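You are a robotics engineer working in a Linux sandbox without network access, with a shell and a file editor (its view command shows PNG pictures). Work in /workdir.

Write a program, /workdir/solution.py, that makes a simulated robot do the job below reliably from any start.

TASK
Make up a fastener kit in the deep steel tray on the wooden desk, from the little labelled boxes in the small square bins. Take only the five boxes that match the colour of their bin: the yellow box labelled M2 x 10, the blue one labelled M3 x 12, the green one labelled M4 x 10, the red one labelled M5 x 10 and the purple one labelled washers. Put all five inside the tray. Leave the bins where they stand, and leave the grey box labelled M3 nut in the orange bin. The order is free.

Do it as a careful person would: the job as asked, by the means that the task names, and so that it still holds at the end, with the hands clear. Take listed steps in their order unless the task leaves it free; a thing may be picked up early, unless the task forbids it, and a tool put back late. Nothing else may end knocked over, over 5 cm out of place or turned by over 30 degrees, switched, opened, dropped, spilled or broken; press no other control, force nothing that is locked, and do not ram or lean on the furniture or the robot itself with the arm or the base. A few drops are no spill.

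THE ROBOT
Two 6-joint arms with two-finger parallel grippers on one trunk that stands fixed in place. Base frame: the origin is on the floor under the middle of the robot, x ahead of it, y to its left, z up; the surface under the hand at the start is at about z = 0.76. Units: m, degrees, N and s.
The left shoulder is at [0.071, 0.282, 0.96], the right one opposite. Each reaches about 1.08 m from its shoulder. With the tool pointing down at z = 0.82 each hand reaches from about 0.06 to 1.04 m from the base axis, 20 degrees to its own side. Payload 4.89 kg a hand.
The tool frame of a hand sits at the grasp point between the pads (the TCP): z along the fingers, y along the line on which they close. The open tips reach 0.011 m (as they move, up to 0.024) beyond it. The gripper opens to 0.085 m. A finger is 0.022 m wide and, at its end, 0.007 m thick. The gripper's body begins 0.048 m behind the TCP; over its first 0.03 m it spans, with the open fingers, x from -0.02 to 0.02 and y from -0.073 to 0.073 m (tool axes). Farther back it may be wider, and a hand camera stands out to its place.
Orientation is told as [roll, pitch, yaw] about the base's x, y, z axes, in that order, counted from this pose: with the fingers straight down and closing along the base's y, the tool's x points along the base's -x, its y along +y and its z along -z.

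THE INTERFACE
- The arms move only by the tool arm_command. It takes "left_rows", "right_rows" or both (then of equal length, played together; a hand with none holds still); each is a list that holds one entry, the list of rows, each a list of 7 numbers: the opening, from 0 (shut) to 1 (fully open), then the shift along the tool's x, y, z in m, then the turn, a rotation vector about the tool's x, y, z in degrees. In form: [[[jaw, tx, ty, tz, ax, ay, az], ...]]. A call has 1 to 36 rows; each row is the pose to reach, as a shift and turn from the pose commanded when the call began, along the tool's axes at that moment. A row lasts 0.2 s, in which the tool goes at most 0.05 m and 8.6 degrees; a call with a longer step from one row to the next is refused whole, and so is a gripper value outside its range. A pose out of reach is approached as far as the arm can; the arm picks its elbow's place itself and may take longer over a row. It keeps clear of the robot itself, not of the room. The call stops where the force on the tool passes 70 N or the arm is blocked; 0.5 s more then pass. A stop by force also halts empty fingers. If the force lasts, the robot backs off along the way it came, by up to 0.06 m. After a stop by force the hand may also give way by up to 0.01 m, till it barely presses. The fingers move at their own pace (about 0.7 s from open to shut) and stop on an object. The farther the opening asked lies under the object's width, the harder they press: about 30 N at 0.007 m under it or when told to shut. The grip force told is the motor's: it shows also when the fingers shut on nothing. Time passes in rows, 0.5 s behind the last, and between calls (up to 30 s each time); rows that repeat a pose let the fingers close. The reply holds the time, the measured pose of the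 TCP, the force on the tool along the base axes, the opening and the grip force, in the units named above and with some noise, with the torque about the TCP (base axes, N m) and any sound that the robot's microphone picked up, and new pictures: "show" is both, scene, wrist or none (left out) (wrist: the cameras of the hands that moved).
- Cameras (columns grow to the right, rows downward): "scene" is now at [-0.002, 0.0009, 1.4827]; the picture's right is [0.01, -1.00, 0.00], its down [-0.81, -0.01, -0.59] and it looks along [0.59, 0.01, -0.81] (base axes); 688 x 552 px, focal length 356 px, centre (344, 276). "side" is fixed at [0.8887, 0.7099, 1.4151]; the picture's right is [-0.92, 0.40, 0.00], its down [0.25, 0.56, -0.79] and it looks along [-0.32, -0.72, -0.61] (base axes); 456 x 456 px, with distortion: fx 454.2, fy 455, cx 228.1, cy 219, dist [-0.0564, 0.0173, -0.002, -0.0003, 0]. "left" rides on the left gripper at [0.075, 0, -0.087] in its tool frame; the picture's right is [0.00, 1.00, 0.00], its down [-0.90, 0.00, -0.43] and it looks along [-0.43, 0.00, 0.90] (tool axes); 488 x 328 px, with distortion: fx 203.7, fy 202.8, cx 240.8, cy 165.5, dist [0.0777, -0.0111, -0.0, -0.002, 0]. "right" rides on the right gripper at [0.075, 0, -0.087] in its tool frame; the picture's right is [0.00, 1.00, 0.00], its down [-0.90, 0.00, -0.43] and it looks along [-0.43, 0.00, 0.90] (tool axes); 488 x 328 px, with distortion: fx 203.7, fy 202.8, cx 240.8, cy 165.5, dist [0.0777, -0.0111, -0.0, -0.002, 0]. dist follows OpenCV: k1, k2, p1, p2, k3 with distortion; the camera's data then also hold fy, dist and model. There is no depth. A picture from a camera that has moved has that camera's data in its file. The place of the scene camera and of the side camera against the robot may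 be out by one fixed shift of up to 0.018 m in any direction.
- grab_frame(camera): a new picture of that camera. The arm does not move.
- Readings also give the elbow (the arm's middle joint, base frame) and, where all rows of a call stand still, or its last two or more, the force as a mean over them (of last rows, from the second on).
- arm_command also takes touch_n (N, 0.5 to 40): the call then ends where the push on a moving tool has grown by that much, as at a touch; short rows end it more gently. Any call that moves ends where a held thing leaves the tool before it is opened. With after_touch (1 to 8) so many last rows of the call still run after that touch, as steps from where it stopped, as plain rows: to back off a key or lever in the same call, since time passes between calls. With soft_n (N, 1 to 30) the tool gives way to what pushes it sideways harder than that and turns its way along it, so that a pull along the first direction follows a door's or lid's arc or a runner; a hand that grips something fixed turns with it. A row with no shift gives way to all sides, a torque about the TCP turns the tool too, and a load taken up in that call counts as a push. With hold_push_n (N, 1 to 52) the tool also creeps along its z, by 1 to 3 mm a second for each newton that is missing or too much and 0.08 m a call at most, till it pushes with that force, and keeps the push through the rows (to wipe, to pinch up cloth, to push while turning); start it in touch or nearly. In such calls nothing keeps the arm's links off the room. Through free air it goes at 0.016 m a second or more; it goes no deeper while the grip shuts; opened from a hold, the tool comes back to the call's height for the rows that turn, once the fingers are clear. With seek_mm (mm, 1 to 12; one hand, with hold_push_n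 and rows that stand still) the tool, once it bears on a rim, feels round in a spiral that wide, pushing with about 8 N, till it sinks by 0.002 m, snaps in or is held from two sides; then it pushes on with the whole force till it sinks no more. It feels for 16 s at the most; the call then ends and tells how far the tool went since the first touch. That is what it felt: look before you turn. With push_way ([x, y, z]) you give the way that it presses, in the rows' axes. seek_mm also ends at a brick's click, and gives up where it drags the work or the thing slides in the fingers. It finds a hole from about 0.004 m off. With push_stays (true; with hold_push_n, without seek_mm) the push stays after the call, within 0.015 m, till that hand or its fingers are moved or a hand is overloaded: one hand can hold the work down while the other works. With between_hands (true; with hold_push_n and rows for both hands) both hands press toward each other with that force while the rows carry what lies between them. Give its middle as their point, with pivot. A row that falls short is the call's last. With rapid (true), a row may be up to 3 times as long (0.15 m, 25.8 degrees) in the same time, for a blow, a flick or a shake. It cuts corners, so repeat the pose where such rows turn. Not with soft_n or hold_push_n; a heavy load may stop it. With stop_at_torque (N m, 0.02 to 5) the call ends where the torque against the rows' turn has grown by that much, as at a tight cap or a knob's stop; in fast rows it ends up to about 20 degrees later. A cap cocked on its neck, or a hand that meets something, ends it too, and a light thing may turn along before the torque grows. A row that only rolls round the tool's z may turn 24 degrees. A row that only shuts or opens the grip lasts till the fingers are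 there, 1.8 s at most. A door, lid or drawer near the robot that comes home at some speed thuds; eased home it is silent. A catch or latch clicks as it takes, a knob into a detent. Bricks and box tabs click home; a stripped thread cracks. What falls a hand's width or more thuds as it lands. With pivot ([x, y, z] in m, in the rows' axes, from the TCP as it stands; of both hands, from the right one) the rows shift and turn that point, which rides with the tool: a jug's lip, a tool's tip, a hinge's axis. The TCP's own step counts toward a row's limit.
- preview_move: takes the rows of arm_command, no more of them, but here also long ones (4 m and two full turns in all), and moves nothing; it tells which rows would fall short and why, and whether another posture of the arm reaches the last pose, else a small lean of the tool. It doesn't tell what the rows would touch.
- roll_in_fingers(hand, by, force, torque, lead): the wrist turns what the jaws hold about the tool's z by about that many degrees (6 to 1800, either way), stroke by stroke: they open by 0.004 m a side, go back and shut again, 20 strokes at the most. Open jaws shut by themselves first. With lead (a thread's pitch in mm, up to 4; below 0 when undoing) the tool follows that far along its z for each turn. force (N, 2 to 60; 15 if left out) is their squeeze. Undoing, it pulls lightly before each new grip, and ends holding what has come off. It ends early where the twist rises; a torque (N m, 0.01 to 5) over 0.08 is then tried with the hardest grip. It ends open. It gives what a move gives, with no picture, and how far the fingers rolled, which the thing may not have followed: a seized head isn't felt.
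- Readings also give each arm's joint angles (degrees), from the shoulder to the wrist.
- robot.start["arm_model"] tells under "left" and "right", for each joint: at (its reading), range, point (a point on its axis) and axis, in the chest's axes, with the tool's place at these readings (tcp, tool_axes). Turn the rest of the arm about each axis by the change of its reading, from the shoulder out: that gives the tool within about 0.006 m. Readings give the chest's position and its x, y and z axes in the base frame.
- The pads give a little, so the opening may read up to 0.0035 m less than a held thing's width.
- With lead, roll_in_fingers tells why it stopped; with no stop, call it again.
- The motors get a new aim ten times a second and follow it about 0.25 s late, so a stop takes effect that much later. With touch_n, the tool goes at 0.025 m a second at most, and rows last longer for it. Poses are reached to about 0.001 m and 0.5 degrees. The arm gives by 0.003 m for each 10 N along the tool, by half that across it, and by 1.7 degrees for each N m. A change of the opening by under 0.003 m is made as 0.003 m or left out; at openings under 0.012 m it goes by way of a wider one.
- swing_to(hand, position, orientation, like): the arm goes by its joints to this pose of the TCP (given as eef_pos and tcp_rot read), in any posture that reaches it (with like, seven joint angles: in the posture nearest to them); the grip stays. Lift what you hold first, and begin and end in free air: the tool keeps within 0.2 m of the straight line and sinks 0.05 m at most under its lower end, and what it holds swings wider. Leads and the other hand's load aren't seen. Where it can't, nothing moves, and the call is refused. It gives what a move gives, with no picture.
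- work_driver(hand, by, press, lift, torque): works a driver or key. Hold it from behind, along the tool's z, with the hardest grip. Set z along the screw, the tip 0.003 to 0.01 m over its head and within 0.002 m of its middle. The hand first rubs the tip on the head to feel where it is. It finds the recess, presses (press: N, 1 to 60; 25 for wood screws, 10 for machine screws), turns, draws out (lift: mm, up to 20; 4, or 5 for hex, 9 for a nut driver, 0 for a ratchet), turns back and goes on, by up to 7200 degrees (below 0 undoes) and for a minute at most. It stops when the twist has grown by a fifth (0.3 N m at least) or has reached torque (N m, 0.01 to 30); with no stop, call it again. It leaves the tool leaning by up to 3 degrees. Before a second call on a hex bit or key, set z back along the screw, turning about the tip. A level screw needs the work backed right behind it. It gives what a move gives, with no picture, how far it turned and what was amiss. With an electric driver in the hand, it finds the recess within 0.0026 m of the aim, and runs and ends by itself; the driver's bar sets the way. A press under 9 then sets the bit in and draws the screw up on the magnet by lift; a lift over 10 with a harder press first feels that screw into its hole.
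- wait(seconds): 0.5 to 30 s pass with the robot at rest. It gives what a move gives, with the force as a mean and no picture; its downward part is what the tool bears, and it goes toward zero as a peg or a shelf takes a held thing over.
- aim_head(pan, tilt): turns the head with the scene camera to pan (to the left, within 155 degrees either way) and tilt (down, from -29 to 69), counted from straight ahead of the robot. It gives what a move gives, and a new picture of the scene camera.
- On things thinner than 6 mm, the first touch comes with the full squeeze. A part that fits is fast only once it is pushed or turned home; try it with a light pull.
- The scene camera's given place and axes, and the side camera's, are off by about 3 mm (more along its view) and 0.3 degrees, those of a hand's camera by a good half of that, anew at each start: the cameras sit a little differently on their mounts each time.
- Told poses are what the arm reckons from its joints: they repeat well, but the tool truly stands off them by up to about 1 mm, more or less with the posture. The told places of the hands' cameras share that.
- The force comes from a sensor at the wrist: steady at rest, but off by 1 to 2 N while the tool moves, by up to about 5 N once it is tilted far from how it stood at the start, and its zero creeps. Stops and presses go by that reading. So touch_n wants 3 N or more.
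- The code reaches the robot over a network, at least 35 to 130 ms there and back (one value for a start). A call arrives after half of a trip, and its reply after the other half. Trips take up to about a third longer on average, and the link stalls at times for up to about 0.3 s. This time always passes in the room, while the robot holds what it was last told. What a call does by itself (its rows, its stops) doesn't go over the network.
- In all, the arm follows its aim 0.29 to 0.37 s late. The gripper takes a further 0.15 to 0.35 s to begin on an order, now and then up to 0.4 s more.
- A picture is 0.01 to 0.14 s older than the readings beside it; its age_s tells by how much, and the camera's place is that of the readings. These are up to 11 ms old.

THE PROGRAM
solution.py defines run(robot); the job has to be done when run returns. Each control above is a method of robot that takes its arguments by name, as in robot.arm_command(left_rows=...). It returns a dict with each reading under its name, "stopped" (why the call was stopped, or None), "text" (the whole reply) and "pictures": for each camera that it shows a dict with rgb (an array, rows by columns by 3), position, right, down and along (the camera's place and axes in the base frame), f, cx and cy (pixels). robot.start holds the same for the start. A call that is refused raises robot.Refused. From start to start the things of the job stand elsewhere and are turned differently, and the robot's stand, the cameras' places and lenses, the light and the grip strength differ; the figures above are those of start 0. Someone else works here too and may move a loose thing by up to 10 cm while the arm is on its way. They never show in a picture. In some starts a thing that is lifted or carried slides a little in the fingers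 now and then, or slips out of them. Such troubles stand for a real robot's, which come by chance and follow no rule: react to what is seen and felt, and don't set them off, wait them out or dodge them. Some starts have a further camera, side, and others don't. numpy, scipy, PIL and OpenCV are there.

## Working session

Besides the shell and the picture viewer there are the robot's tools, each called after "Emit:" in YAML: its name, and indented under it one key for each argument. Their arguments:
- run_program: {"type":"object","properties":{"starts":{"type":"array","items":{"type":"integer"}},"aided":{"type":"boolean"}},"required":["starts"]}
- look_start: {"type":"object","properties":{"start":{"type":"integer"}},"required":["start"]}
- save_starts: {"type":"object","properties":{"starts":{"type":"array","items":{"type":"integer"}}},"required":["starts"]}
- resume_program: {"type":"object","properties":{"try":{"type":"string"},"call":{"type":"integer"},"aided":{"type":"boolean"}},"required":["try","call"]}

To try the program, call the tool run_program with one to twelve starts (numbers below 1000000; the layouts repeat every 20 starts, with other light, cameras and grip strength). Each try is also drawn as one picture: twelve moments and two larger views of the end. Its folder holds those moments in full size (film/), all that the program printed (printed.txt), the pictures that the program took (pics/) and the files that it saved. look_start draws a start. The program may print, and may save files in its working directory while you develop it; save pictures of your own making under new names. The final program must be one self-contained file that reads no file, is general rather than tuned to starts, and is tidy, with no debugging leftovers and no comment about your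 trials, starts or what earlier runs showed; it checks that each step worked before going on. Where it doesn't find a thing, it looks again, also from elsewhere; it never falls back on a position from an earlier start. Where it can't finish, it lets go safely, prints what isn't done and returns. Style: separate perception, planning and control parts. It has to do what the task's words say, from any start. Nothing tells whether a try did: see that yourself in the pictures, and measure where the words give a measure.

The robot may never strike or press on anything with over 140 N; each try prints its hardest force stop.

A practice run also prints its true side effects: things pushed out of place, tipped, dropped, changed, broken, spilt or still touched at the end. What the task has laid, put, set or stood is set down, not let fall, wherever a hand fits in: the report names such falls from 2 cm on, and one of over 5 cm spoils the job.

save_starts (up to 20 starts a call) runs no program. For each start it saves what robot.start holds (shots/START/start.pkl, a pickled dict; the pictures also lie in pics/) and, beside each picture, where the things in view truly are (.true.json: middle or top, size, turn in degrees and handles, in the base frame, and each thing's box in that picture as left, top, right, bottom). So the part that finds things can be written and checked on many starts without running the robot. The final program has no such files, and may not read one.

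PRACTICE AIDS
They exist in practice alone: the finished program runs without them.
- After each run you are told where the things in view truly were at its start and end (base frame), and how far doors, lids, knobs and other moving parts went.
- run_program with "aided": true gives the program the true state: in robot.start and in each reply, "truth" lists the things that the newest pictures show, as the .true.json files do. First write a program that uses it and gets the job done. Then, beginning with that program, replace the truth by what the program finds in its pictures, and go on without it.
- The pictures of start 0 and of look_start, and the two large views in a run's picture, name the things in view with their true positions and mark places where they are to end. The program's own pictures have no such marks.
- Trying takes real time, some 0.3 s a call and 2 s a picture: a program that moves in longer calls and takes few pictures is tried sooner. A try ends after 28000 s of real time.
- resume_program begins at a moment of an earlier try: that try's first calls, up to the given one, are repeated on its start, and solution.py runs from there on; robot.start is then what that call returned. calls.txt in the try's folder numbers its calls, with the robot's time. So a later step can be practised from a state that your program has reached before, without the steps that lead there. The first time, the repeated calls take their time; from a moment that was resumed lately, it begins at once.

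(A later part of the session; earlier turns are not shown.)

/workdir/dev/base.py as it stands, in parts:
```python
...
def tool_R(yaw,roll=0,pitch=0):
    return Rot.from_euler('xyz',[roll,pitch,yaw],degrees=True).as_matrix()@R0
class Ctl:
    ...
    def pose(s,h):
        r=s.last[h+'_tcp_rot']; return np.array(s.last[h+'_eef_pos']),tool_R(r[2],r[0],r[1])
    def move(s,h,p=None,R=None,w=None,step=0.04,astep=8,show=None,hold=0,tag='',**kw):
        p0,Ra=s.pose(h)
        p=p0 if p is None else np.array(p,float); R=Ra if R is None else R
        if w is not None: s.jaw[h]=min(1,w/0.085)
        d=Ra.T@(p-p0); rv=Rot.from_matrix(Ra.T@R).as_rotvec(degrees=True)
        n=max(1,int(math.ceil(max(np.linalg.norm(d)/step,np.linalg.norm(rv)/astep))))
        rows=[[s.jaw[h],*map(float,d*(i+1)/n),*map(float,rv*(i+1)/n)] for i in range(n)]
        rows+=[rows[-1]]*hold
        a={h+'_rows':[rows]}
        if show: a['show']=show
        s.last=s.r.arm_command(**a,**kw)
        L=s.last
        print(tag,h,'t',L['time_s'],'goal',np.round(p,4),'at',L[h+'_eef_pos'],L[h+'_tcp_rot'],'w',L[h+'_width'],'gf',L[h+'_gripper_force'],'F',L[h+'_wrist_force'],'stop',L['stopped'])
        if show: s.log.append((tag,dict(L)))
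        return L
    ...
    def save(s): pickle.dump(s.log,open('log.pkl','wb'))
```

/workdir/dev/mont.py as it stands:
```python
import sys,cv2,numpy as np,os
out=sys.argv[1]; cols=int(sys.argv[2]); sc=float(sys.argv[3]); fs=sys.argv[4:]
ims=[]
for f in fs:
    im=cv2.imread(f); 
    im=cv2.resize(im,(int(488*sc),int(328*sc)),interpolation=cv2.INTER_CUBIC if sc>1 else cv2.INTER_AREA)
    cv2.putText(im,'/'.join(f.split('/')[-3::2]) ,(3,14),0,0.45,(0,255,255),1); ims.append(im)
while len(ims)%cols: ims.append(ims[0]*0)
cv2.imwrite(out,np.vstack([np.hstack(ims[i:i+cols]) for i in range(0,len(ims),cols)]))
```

```bash
cd /workdir; D=$(ls -d runs/* | tail -1); echo $D; sed -e 's/stopped in row \([0-9]*\) .*/TOUCH \1/' -e "s/'size': \[[^]]*\], //g" $D/printed.txt | grep -v '^right_\|^chest\|^head'; ls $D/pics | grep png | tr '\n' ' '
```

```text
runs/003_start0
 left t 3.1 goal [0.68 0.24 0.88] at [0.6798, 0.2396, 0.8805] [0.1, -0.2, 90.1] w 0.0443 gf 0.1 F [0.0, 0.5, 0.4] stop None
 left t 4.3 goal [0.68 0.24 0.83] at [0.6803, 0.2396, 0.8294] [-0.1, 0.1, 90.0] w 0.0443 gf 0.2 F [-0.2, -0.5, 0.9] stop None
y90_down left t 6.5 goal [0.68  0.24  0.792] at [0.6796, 0.2406, 0.7921] [-0.1, 0.2, 90.0] w 0.0443 gf 0.0 F [-0.2, -0.2, 0.0] stop None
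{'name': 'printed bin', 'centre': [0.68, 0.24, 0.78], 'yaw': -90.0, 'tilt': 0, 'foot_top_z': [0.76, 0.8]} {'name': 'screw box', 'centre': [0.68, 0.24, 0.776], 'yaw': -90.0, 'tilt': 0, 'foot_top_z': [0.764, 0.788]}
grip left t 8.4 goal [0.6796 0.2406 0.7921] at [0.6804, 0.2407, 0.7921] [-0.1, 0.2, 90.0] w 0.0374 gf 29.8 F [0.0, -0.3, 0.0] stop None
time_s: 8.4
left_eef_pos: [0.6804, 0.2407, 0.7921]
left_tcp_rot: [-0.1, 0.2, 90.0]
left_wrist_force: [0.0, -0.3, 0.0]
left_mean force: [-0.18, -0.17, 0.23]
left_wrist_torque: [0.03, -0.01, 0.0]
left_width: 0.0374
left_gripper_force: 29.8
left_joint angles: [4.1, 35.7, 0.0, 98.1, 133.9, 89.8, 94.0]
left_elbow: [0.307, 0.3949, 1.3051]
left joints allow a turn about the tool's z of: [270.0, -80.0]
lift left t 9.8 goal [0.68 0.24 0.89] at [0.6798, 0.2396, 0.8899] [0.1, -0.2, 90.0] w 0.0374 gf 30.1 F [0.0, -0.2, -1.7] stop None
{'name': 'printed bin', 'centre': [0.68, 0.24, 0.78], 'yaw': -90.0, 'tilt': 0, 'foot_top_z': [0.76, 0.8]} {'name': 'screw box', 'centre': [0.679, 0.239, 0.874], 'yaw': -90.0, 'tilt': 1, 'foot_top_z': [0.861, 0.886]}
tray95 left t 12.9 goal [0.737 0.081 0.95 ] at [0.7362, 0.0807, 0.9508] [-0.1, -0.2, 0.2] w 0.0374 gf 29.8 F [-0.8, 0.6, -1.0] stop None
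tray90 left t 14.1 goal [0.687 0.081 0.9  ] at [0.6874, 0.0819, 0.9001] [-0.1, 0.2, -0.3] w 0.0374 gf 30.0 F [0.6, -0.1, 0.1] stop None
above slot left t 15.4 goal [0.6608 0.1258 0.8815] at [0.661, 0.1262, 0.8818] [18.1, -0.3, -0.9] w 0.0374 gf 30.3 F [-0.6, -0.3, -1.0] stop None
down slot left t 19.9 goal [0.6608 0.1258 0.7915] at [0.6601, 0.1254, 0.7964] [18.1, 0.3, -0.9] w 0.0374 gf 29.2 F [-0.3, 0.2, 0.8] stop TOUCH 3
[0.66077808 0.12581198 0.79650091] {'name': 'screw box', 'centre': [0.66, 0.13, 0.781], 'yaw': 179.0, 'tilt': 18, 'foot_top_z': [0.764, 0.798]} [{'name': 'ultrasonic tank', 'centre': [0.687, 0.081, 0.795], 'yaw': 89.0, 'tilt': 0, 'foot_top_z': [0.76, 0.83]}]
open left t 21.8 goal [0.6601 0.1254 0.7964] at [0.66, 0.1255, 0.7964] [18.1, 0.3, -0.9] w 0.0436 gf 0.1 F [-0.3, 0.4, -0.3] stop None
[0.66077808 0.12581198 0.79650091] {'name': 'screw box', 'centre': [0.659, 0.13, 0.776], 'yaw': 179.0, 'tilt': 0, 'foot_top_z': [0.764, 0.788]} [{'name': 'ultrasonic tank', 'centre': [0.687, 0.081, 0.795], 'yaw': 89.0, 'tilt': 0, 'foot_top_z': [0.76, 0.83]}]
back left t 23.5 goal [0.6598 0.1131 0.8344] at [0.6599, 0.113, 0.8345] [18.1, 0.2, -0.9] w 0.0436 gf 0.0 F [-0.6, 0.0, -1.6] stop None
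up left t 25.1 goal [0.727 0.081 0.93 ] at [0.7272, 0.0805, 0.9298] [0.0, 0.1, -0.2] w 0.0436 gf 0.0 F [-0.5, -0.1, -0.3] stop None
[0.66077808 0.12581198 0.79650091] {'name': 'screw box', 'centre': [0.659, 0.13, 0.776], 'yaw': 179.0, 'tilt': 0, 'foot_top_z': [0.764, 0.788]} [{'name': 'ultrasonic tank', 'centre': [0.687, 0.081, 0.795], 'yaw': 89.0, 'tilt': 0, 'foot_top_z': [0.76, 0.83]}]
 left t 28.6 goal [0.68 0.24 0.86] at [0.6803, 0.2403, 0.8595] [-0.2, 0.3, 89.9] w 0.0648 gf 0.2 F [0.2, -0.5, 0.6] stop None
 left t 30.2 goal [0.68  0.24  0.826] at [0.6792, 0.2403, 0.8262] [0.1, -0.2, 89.9] w 0.0648 gf 0.1 F [-0.4, 0.1, 0.5] stop None
PROFILE 0.064 left t 32.0 goal [0.68 0.24 0.78] at [0.6801, 0.2402, 0.8169] [0.2, -0.2, 89.9] w 0.0648 gf 0.0 F [0.3, 0.5, 1.8] stop TOUCH 6
 left t 32.9 goal [0.68  0.24  0.826] at [0.6796, 0.2402, 0.825] [0.1, -0.2, 89.9] w 0.0648 gf 0.0 F [-0.6, 0.1, -0.6] stop None
{'name': 'printed bin', 'centre': [0.68, 0.24, 0.78], 'yaw': -90.0, 'tilt': 0, 'foot_top_z': [0.76, 0.8]}
 left t 34.5 goal [0.68  0.24  0.826] at [0.6797, 0.2403, 0.8259] [0.1, 0.3, 90.4] w 0.0608 gf 0.0 F [0.0, -0.1, -0.3] stop None
PROFILE 0.060 left t 36.5 goal [0.68 0.24 0.78] at [0.6806, 0.2399, 0.8131] [0.1, 0.3, 90.4] w 0.0608 gf 0.1 F [-0.2, -0.4, 0.9] stop TOUCH 7
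 left t 37.4 goal [0.68  0.24  0.826] at [0.6795, 0.2397, 0.8256] [-0.4, -0.2, 89.9] w 0.0608 gf 0.0 F [0.4, 0.3, -0.4] stop None
{'name': 'printed bin', 'centre': [0.68, 0.24, 0.78], 'yaw': -90.0, 'tilt': 0, 'foot_top_z': [0.76, 0.8]}
 left t 39.0 goal [0.68  0.24  0.826] at [0.6796, 0.2396, 0.8258] [0.1, -0.2, 89.9] w 0.0569 gf 0.0 F [0.5, 0.0, -0.4] stop None
PROFILE 0.056 left t 41.0 goal [0.68 0.24 0.78] at [0.6806, 0.2402, 0.8135] [0.0, -0.2, 89.9] w 0.0569 gf 0.3 F [0.6, -0.1, 1.0] stop TOUCH 7
 left t 41.9 goal [0.68  0.24  0.826] at [0.6791, 0.2404, 0.8258] [0.0, 0.3, 89.9] w 0.0569 gf 0.0 F [-0.1, 0.2, -0.9] stop None
{'name': 'printed bin', 'centre': [0.681, 0.24, 0.78], 'yaw': -90.0, 'tilt': 0, 'foot_top_z': [0.76, 0.8]}
 left t 43.4 goal [0.681 0.24  0.826] at [0.6811, 0.2393, 0.8261] [0.0, 0.3, 89.9] w 0.0529 gf 0.0 F [-0.5, 0.1, -0.4] stop None
PROFILE 0.052 left t 45.5 goal [0.681 0.24  0.78 ] at [0.6813, 0.2396, 0.8106] [0.1, -0.2, 89.9] w 0.0518 gf 0.1 F [0.3, 0.2, 0.5] stop TOUCH 8
 left t 46.5 goal [0.681 0.24  0.826] at [0.6811, 0.2406, 0.8268] [0.0, 0.3, 90.4] w 0.0518 gf 0.0 F [-0.1, -0.1, -0.9] stop None
{'name': 'printed bin', 'centre': [0.681, 0.241, 0.796], 'yaw': -90.0, 'tilt': 0, 'foot_top_z': [0.776, 0.817]}
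 left t 48.0 goal [0.681 0.241 0.826] at [0.6812, 0.2406, 0.8261] [0.0, -0.2, 89.9] w 0.049 gf 0.1 F [0.6, -0.5, -0.3] stop None
PROFILE 0.049 left t 51.9 goal [0.681 0.241 0.78 ] at [0.6818, 0.2408, 0.7853] [0.0, -0.1, 89.9] w 0.049 gf 0.0 F [0.0, -0.2, 0.5] stop TOUCH 16
 left t 53.1 goal [0.681 0.241 0.826] at [0.6801, 0.2409, 0.8259] [0.0, -0.2, 89.9] w 0.049 gf 0.0 F [-0.1, -0.1, -1.4] stop None
{'name': 'printed bin', 'centre': [0.681, 0.241, 0.78], 'yaw': -90.0, 'tilt': 0, 'foot_top_z': [0.76, 0.8]}
 left t 54.7 goal [0.681 0.241 0.826] at [0.6812, 0.2418, 0.826] [0.0, 0.3, 89.9] w 0.0461 gf 0.1 F [-0.6, -0.6, -0.4] stop None
PROFILE 0.046 left t 58.5 goal [0.681 0.241 0.78 ] at [0.6814, 0.2408, 0.7857] [0.0, -0.1, 90.4] w 0.0461 gf 0.1 F [-0.1, -0.5, 1.3] stop TOUCH 16
 left t 59.7 goal [0.681 0.241 0.826] at [0.6808, 0.2407, 0.8256] [0.0, -0.1, 89.9] w 0.0461 gf 0.0 F [0.1, -0.2, -0.7] stop None
{'name': 'printed bin', 'centre': [0.681, 0.241, 0.78], 'yaw': -90.0, 'tilt': 0, 'foot_top_z': [0.76, 0.8]}
 left t 61.2 goal [0.681 0.241 0.826] at [0.6807, 0.2415, 0.8265] [0.0, 0.4, 89.9] w 0.0428 gf 0.1 F [0.3, -0.1, -0.4] stop None
PROFILE 0.043 left t 65.1 goal [0.681 0.241 0.78 ] at [0.6816, 0.2414, 0.7861] [0.1, -0.1, 89.9] w 0.0428 gf 0.2 F [-0.4, 0.2, 1.0] stop TOUCH 16
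 left t 66.0 goal [0.681 0.241 0.826] at [0.6802, 0.2404, 0.8258] [0.1, -0.1, 89.9] w 0.0428 gf 0.1 F [-0.3, 0.4, -0.4] stop None
{'name': 'printed bin', 'centre': [0.681, 0.241, 0.78], 'yaw': -90.0, 'tilt': 0, 'foot_top_z': [0.76, 0.8]}
 left t 67.6 goal [0.681 0.241 0.826] at [0.6813, 0.2415, 0.8259] [-0.3, -0.1, 90.4] w 0.04 gf 0.1 F [-0.2, 0.3, -0.1] stop None
PROFILE 0.040 left t 71.4 goal [0.681 0.241 0.78 ] at [0.681, 0.2407, 0.7865] [-0.2, -0.1, 89.9] w 0.04 gf 0.2 F [-0.2, -0.5, 1.1] stop TOUCH 16
 left t 72.3 goal [0.681 0.241 0.826] at [0.6808, 0.2418, 0.8263] [0.3, 0.4, 89.9] w 0.04 gf 0.1 F [-0.3, 0.0, -0.1] stop None
{'name': 'printed bin', 'centre': [0.681, 0.241, 0.78], 'yaw': -90.0, 'tilt': 0, 'foot_top_z': [0.76, 0.8]}
 left t 74.1 goal [0.681 0.241 0.9  ] at [0.6812, 0.2401, 0.8996] [-0.2, -0.1, 89.9] w 0.0 gf 24.0 F [-0.1, 0.1, -0.4] stop None
 left t 77.2 goal [0.687 0.081 0.9  ] at [0.6873, 0.0811, 0.9] [0.3, 0.1, -0.8] w 0.0 gf 24.2 F [-0.2, -0.1, -0.3] stop None
 left t 78.3 goal [0.687 0.081 0.835] at [0.6866, 0.0812, 0.8346] [0.2, 0.2, -0.7] w 0.0 gf 24.4 F [0.4, 0.2, 0.1] stop None
probe left t 81.8 goal [0.742 0.08  0.835] at [0.7428, 0.0795, 0.8355] [0.2, 0.2, -0.7] w 0.0 gf 24.4 F [-0.7, 0.2, -0.2] stop None
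 left t 83.2 goal [0.687 0.081 0.835] at [0.6863, 0.0818, 0.8349] [0.2, 0.0, -0.6] w 0.0 gf 24.2 F [0.5, 0.2, -0.2] stop None
after probe left t 84.4 goal [0.687 0.081 0.9  ] at [0.6875, 0.0807, 0.8999] [0.2, 0.1, -0.7] w 0.0 gf 23.6 F [0.1, -0.4, -0.4] stop None
PROBE {'name': 'ultrasonic tank', 'centre': [0.687, 0.081, 0.795], 'yaw': 89.0, 'tilt': 0, 'foot_top_z': [0.76, 0.83]} {'name': 'ultrasonic tank', 'centre': [0.696, 0.08, 0.795], 'yaw': 90.0, 'tilt': 0, 'foot_top_z': [0.76, 0.83]} rel 0.00031684877368667744 -0.04680159833653782
 left t 87.6 goal [0.696 0.08  0.9  ] at [0.6963, 0.0799, 0.9005] [0.0, 0.0, 89.9] w 0.0 gf 24.3 F [-0.5, -0.1, -0.3] stop None
 left t 88.7 goal [0.696 0.08  0.835] at [0.6957, 0.0802, 0.8349] [0.0, 0.0, 89.8] w 0.0 gf 25.0 F [0.2, 0.1, 0.9] stop None
probe left t 93.6 goal [0.6946 0.     0.835 ] at [0.6946, -0.0008, 0.8349] [0.0, 0.0, 89.8] w 0.0 gf 23.7 F [-0.3, 0.3, -0.4] stop None
 left t 95.3 goal [0.696 0.08  0.835] at [0.6959, 0.0802, 0.8346] [0.0, 0.1, 89.8] w 0.0 gf 24.3 F [-0.2, -0.9, -0.3] stop None
after probe left t 96.5 goal [0.696 0.08  0.9  ] at [0.6956, 0.0801, 0.9001] [0.0, 0.0, 89.8] w 0.0 gf 24.2 F [-0.1, 0.0, -0.3] stop None
PROBE {'name': 'ultrasonic tank', 'centre': [0.696, 0.08, 0.795], 'yaw': 90.0, 'tilt': 0, 'foot_top_z': [0.76, 0.83]} {'name': 'ultrasonic tank', 'centre': [0.696, 0.07, 0.795], 'yaw': 90.0, 'tilt': 0, 'foot_top_z': [0.76, 0.83]} rel -0.0708136501860847 0.00016415639745922576
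 left t 99.6 goal [0.6957 0.05   0.9   ] at [0.6964, 0.0501, 0.8999] [0.1, 0.0, 0.2] w 0.0 gf 24.4 F [-0.1, 0.6, 0.0] stop None
 left t 100.8 goal [0.6957 0.05   0.835 ] at [0.6956, 0.0495, 0.8349] [0.1, 0.0, 0.3] w 0.0 gf 24.7 F [-0.1, 0.0, 0.5] stop None
probe left t 104.3 goal [0.6407 0.051  0.835 ] at [0.6406, 0.051, 0.8357] [0.1, -0.1, 0.3] w 0.0 gf 23.8 F [1.0, 0.1, -0.5] stop None
 left t 105.6 goal [0.6957 0.05   0.835 ] at [0.695, 0.0502, 0.835] [0.1, 0.1, 0.3] w 0.0 gf 24.1 F [-0.2, 0.1, -0.3] stop None
after probe left t 106.8 goal [0.6957 0.05   0.9   ] at [0.6958, 0.0505, 0.8993] [0.1, -0.1, 0.3] w 0.0 gf 24.5 F [-0.2, 0.6, -0.9] stop None
PROBE {'name': 'ultrasonic tank', 'centre': [0.696, 0.07, 0.795], 'yaw': 90.0, 'tilt': 0, 'foot_top_z': [0.76, 0.83]} {'name': 'ultrasonic tank', 'centre': [0.687, 0.069, 0.795], 'yaw': 88.0, 'tilt': 0, 'foot_top_z': [0.76, 0.83]} rel -0.018807050171505014 0.04607878973938556
000_left.png 000_right.png 000_scene.png 000_side.png 003_left.png 005_left.png 006_left.png 007_left.png 009_left.png 010_left.png 011_left.png 013_left.png 014_left.png 015_left.png 021_left.png 025_left.png 028_left.png 032_left.png 036_left.png 041_left.png 045_left.png 049_left.png 057_left.png 064_left.png 070_left.png 
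```

```bash
cd /workdir; P=runs/003_start0/pics; python3 dev/mont.py pics/m.png 2 1.6 $P/005_left.png $P/006_left.png $P/007_left.png $P/009_left.png $P/010_left.png $P/015_left.png
```

```text
(no output)
```

View /workdir/pics/m.png

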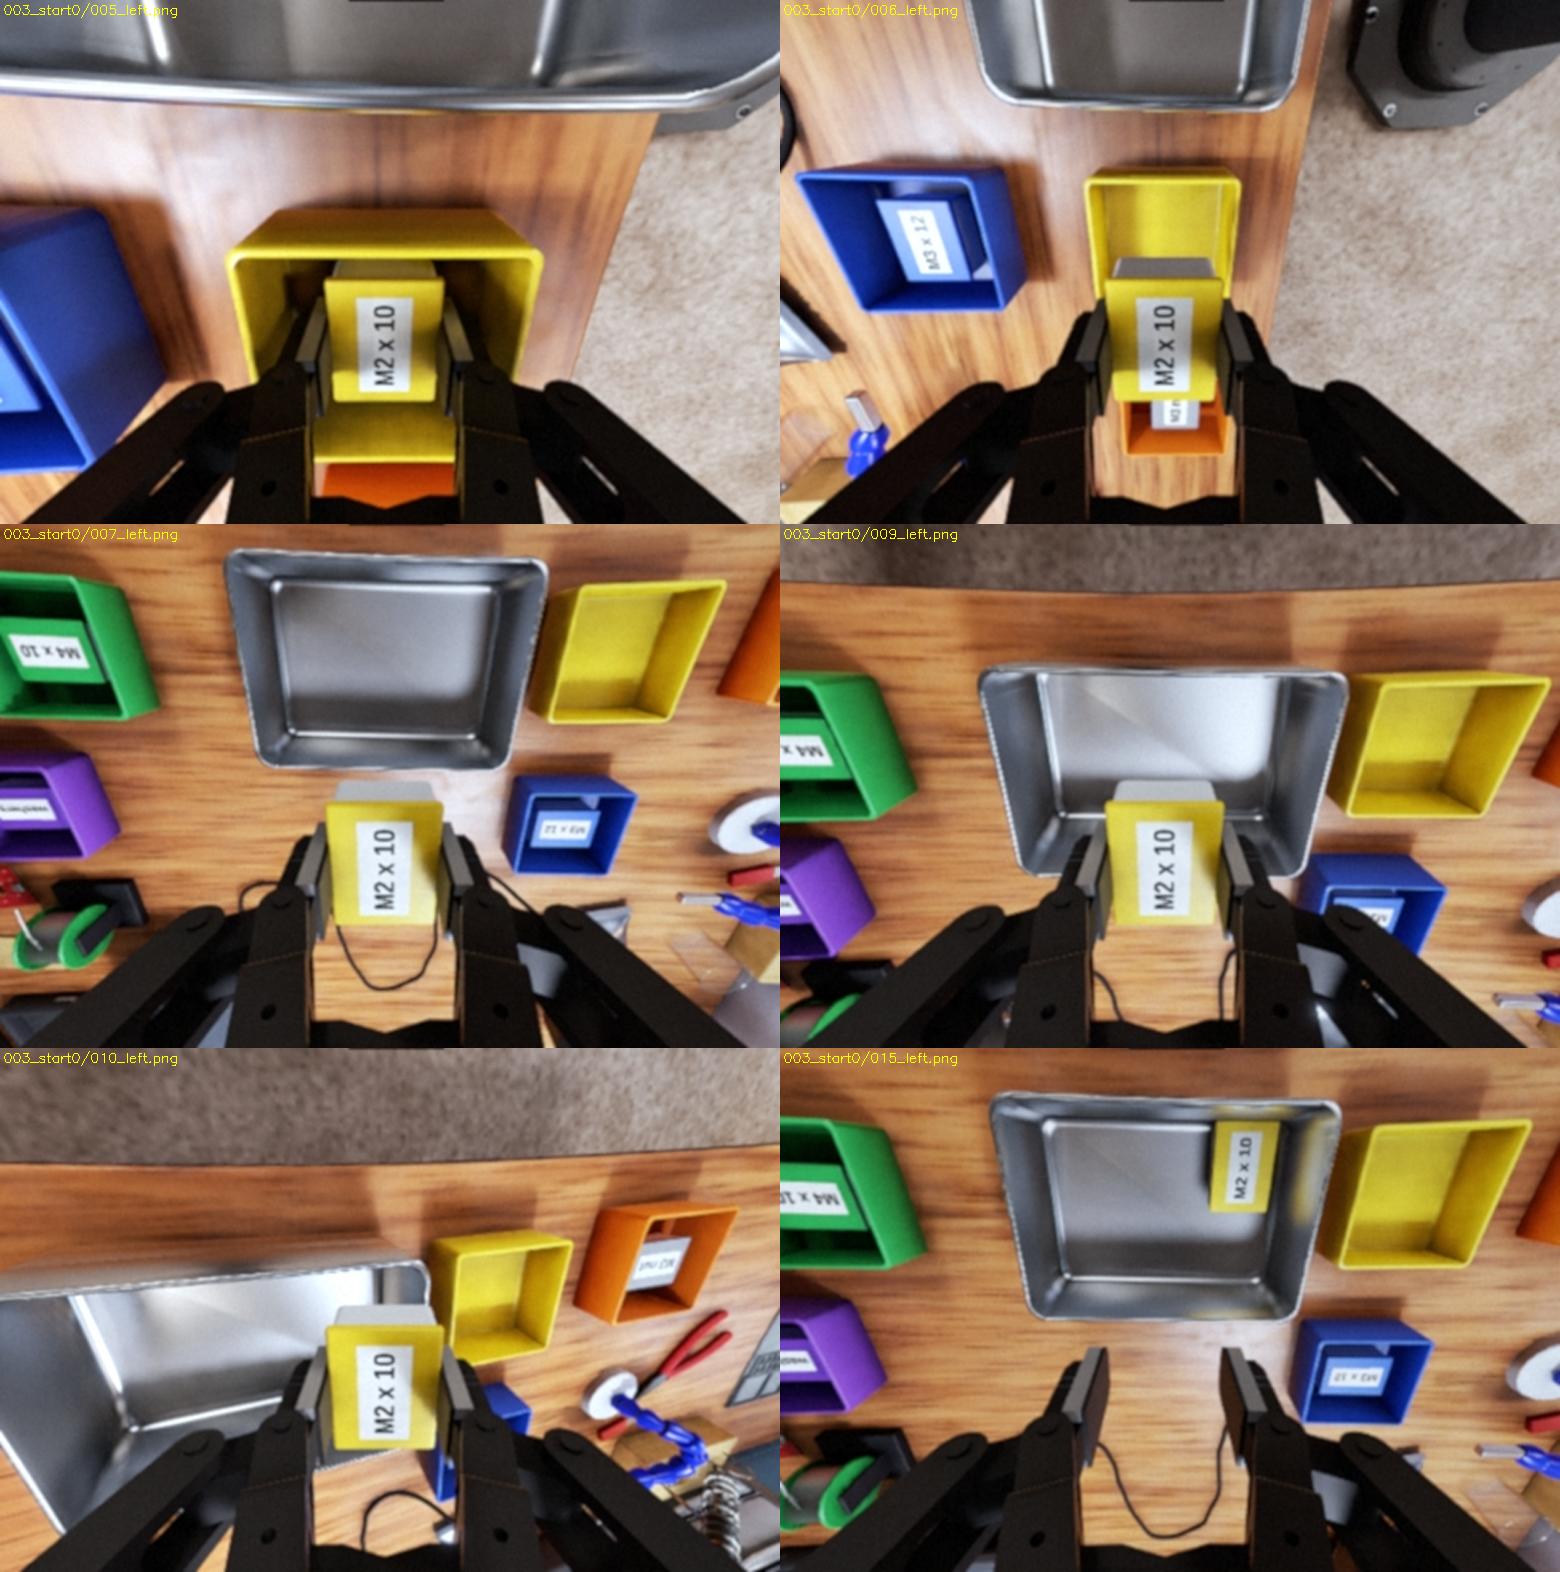

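```bash
cd /workdir; sed -e "s/^        print(tag,h,'t'/        if L['stopped'] or tag: print(tag,h,'t'/" dev/base.py > solution.py; cat >> solution.py <<'EOF'
def wrap(a,p=360): return (a+p/2)%p-p/2
def uv(y): 
    u=np.array([math.cos(math.radians(y)),math.sin(math.radians(y)),0]); return u,np.array([-u[1],u[0],0])
BASE={'left':np.array([0.06,0.42]),'right':np.array([0.06,-0.42])}
def run(robot):
    c=Ctl(robot)
    tr=robot.start['truth']
    bx=sorted([t for t in tr if t['name'] in('screw box','washer box')],key=lambda t:(round(t['centre'][1],2),t['centre'][0]))
    W=dict(zip(['red','purple','green','yellow','blue'],bx)); W['tray']=[t for t in tr if t['name']=='ultrasonic tank'][0]
    others={i:t for i,t in enumerate(tr) if t['name'] in('printed bin','nut box')}
    def upd(held=None,h=None):
        tr=c.last.get('truth',[])
        cand=[t for t in tr if t['name'] in('screw box','washer box')]
        for k in sorted(W,key=lambda k:k==held):
            if k=='tray': cs=[t for t in tr if t['name']=='ultrasonic tank']
            else: cs=[t for t in cand if t['name']==W[k]['name']]
            if not cs: continue
            ref=np.array(W[k]['centre']) if k!=held else c.pose(h)[0]
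            t=min(cs,key=lambda t:np.linalg.norm(np.array(t['centre'])-ref)); d=np.linalg.norm(np.array(t['centre'])-np.array(W[k]['centre']))
            if k!='tray' and k!=held and k!=cur[0] and d>0.04: continue
            if k!='tray' and any(k2!=k and np.linalg.norm(np.array(W[k2]['centre'])-t['centre'])<0.02 for k2 in W if k2!='tray' and k2!=held): continue
            if k==held:
                p,R=c.pose(h); print('   inhand',k,np.round(R.T@(np.array(t['centre'])-p),4),'tilt',t['tilt'])
            elif d>0.0025 or abs(wrap(t['yaw']-W[k]['yaw']))>2: print('   MOVED',k,W[k]['centre'],W[k]['yaw'],'->',t['centre'],t['yaw'],t['tilt'],'t',c.last['time_s'])
            W[k]=t
            if k!='tray': cand.remove(t)
        for t in tr:
            if t['name'] in('printed bin','nut box'):
                d=min(np.linalg.norm(np.array(t['centre'])-o['centre']) for o in others.values() if o['name']==t['name'])
                if d>0.003: print('   OTHER',t); others[len(others)+100]=t
    cur=[None]
    def mv(h,*a,held=None,**k):
        L=c.move(h,*a,**k)
        if k.get('show'): upd(held,h); c.log[-1][1]['world']={a:dict(b) for a,b in W.items()}; c.log[-1][1]['held']=held
        return L
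    park={'left':[0.58,0.36,1.05],'right':[0.58,-0.30,1.05]}
    for h in park: mv(h,park[h],tool_R(0),show='wrist',tag='survey')
    slots=[(1,1),(1,-1),(-1,1),(-1,-1)]
    u,v=uv(W['tray']['yaw']); T=np.array(W['tray']['centre'])
    slots.sort(key=lambda s:-np.linalg.norm((T+u*s[0]*0.02+v*s[1]*0.028)[:2]-BASE['right'])); slots.append((0,0))
    prev=None
    for name,slot in zip(['yellow','blue','green','red','purple'],slots):
        h='left' if name in('yellow','blue') else 'right'; cur[0]=name
        if prev and prev!=h: mv(prev,park[prev],tool_R(0))
        prev=h
        for attempt in range(3):
            for k in range(3):
                b=np.array(W[name]['centre']); yaw=wrap(W[name]['yaw'],180)
                if abs(yaw)>80: yaw=yaw%180 if h=='left' else yaw%180-180
                mv(h,[b[0],b[1],0.88],tool_R(yaw),w=0.044,show='wrist',tag='look '+name)
                if np.linalg.norm(b-W[name]['centre'])>0.002: continue
                mv(h,[b[0],b[1],0.83],tool_R(yaw),show='wrist',tag='near '+name)
                if np.linalg.norm(b-W[name]['centre'])<0.002: break
                mv(h,[b[0],b[1],0.88])
            if W[name]['tilt']>5: print('TILTED',W[name]); mv(h,[b[0],b[1],0.95],show='both',tag='tilted'); break
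            L=mv(h,[b[0],b[1],b[2]+0.016],touch_n=5,tag='down')
            L=mv(h,w=0.0,hold=2,tag='grip')
            L=mv(h,[b[0],b[1],0.885],show='wrist',held=name,tag='lift')
            def lost(): 
                if c.last[h+'_width']<0.03 or (c.last['stopped'] and 'force on the tool changed' not in c.last['stopped']):
                    print('LOST?',c.last['text'])
                    return c.last[h+'_width']<0.03 or 'le' in c.last['stopped']
            ok=not lost()
            if ok:
              for k in range(3):
                T=np.array(W['tray']['centre']); ty=W['tray']['yaw']; u,v=uv(ty)
                yaw=min((wrap(ty-90),wrap(ty+90)),key=lambda y:abs(y+(30 if h=='left' else -30)) if h=='left' else abs(y+40))
                R=tool_R(yaw); P=T+u*slot[0]*0.018+v*slot[1]*0.028
                Q=T-R[:,0]*0.045; Q[2]=0.94
                d=Q[:2]-BASE[h]; 
                if np.linalg.norm(d)>0.88: Q[:2]=BASE[h]+d/np.linalg.norm(d)*0.88
                mv(h,Q,R,show='wrist',held=name,tag='trayview')
                if lost(): ok=False; break
                if np.linalg.norm(T-W['tray']['centre'])>0.002: continue
                mv(h,[P[0],P[1],0.872],R,show='wrist',held=name,tag='hover')
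                if lost(): ok=False; break
                if np.linalg.norm(T-W['tray']['centre'])<0.002: break
            if ok:
                mv(h,[P[0],P[1],0.785],R,touch_n=4,show='wrist',held=name,tag='set')
                if lost(): ok=False
            if not ok:
                p=c.pose(h)[0]
                mv(h,[p[0],p[1],0.95],w=0.085,show='both',held=name,tag='lostview')
                print('AFTER LOSS',W[name]); 
                b=np.array(W[name]['centre']); 
                mv(h,[b[0],b[1],0.92],show='both',tag='lostview2')
                if np.linalg.norm((b-W['tray']['centre'])[:2])<0.07: break
                continue
            mv(h,w=0.045,hold=2,tag='open')
            mv(h,[P[0],P[1],0.88],R)
            mv(h,Q,R,w=0.0 if slot[0] else 0.045,show='wrist',tag='after')
            if slot[0]:
                T=np.array(W['tray']['centre']); u,v=uv(W['tray']['yaw']); b=np.array(W[name]['centre']); s=slot[0]
                bu=(b-T)@u; bv=(b-T)@v
                A=T+v*bv+u*(bu-s*(0.019+0.0125+0.005)); E=T+v*bv+u*s*(0.059-0.019-0.0125)
                mv(h,[A[0],A[1],0.87],R)
                mv(h,[A[0],A[1],0.83],R)
                L=mv(h,[A[0],A[1],0.794],R,touch_n=4,tag='pushdown')
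                if not L['stopped']: mv(h,[E[0],E[1],0.794],R,touch_n=6,tag='push')
                E=E-u*s*0.005
                mv(h,[E[0],E[1],0.794],R)
                mv(h,[E[0],E[1],0.88],R)
                mv(h,Q,R,w=0.044,show='wrist',tag='pushed')
                b=np.array(W[name]['centre']); T=np.array(W['tray']['centre']); print('   SLOT',name,slot,round((b-T)@u,4),round((b-T)@v,4),wrap(W[name]['yaw']-W['tray']['yaw']-90,180))
            break
    mv(h,park[h],tool_R(0),show='both',tag='end')
    for t,L in c.log:
        L.pop('text',None)
    c.save()
EOF
cp solution.py dev/aided1.py
```

```text
(no output)
```

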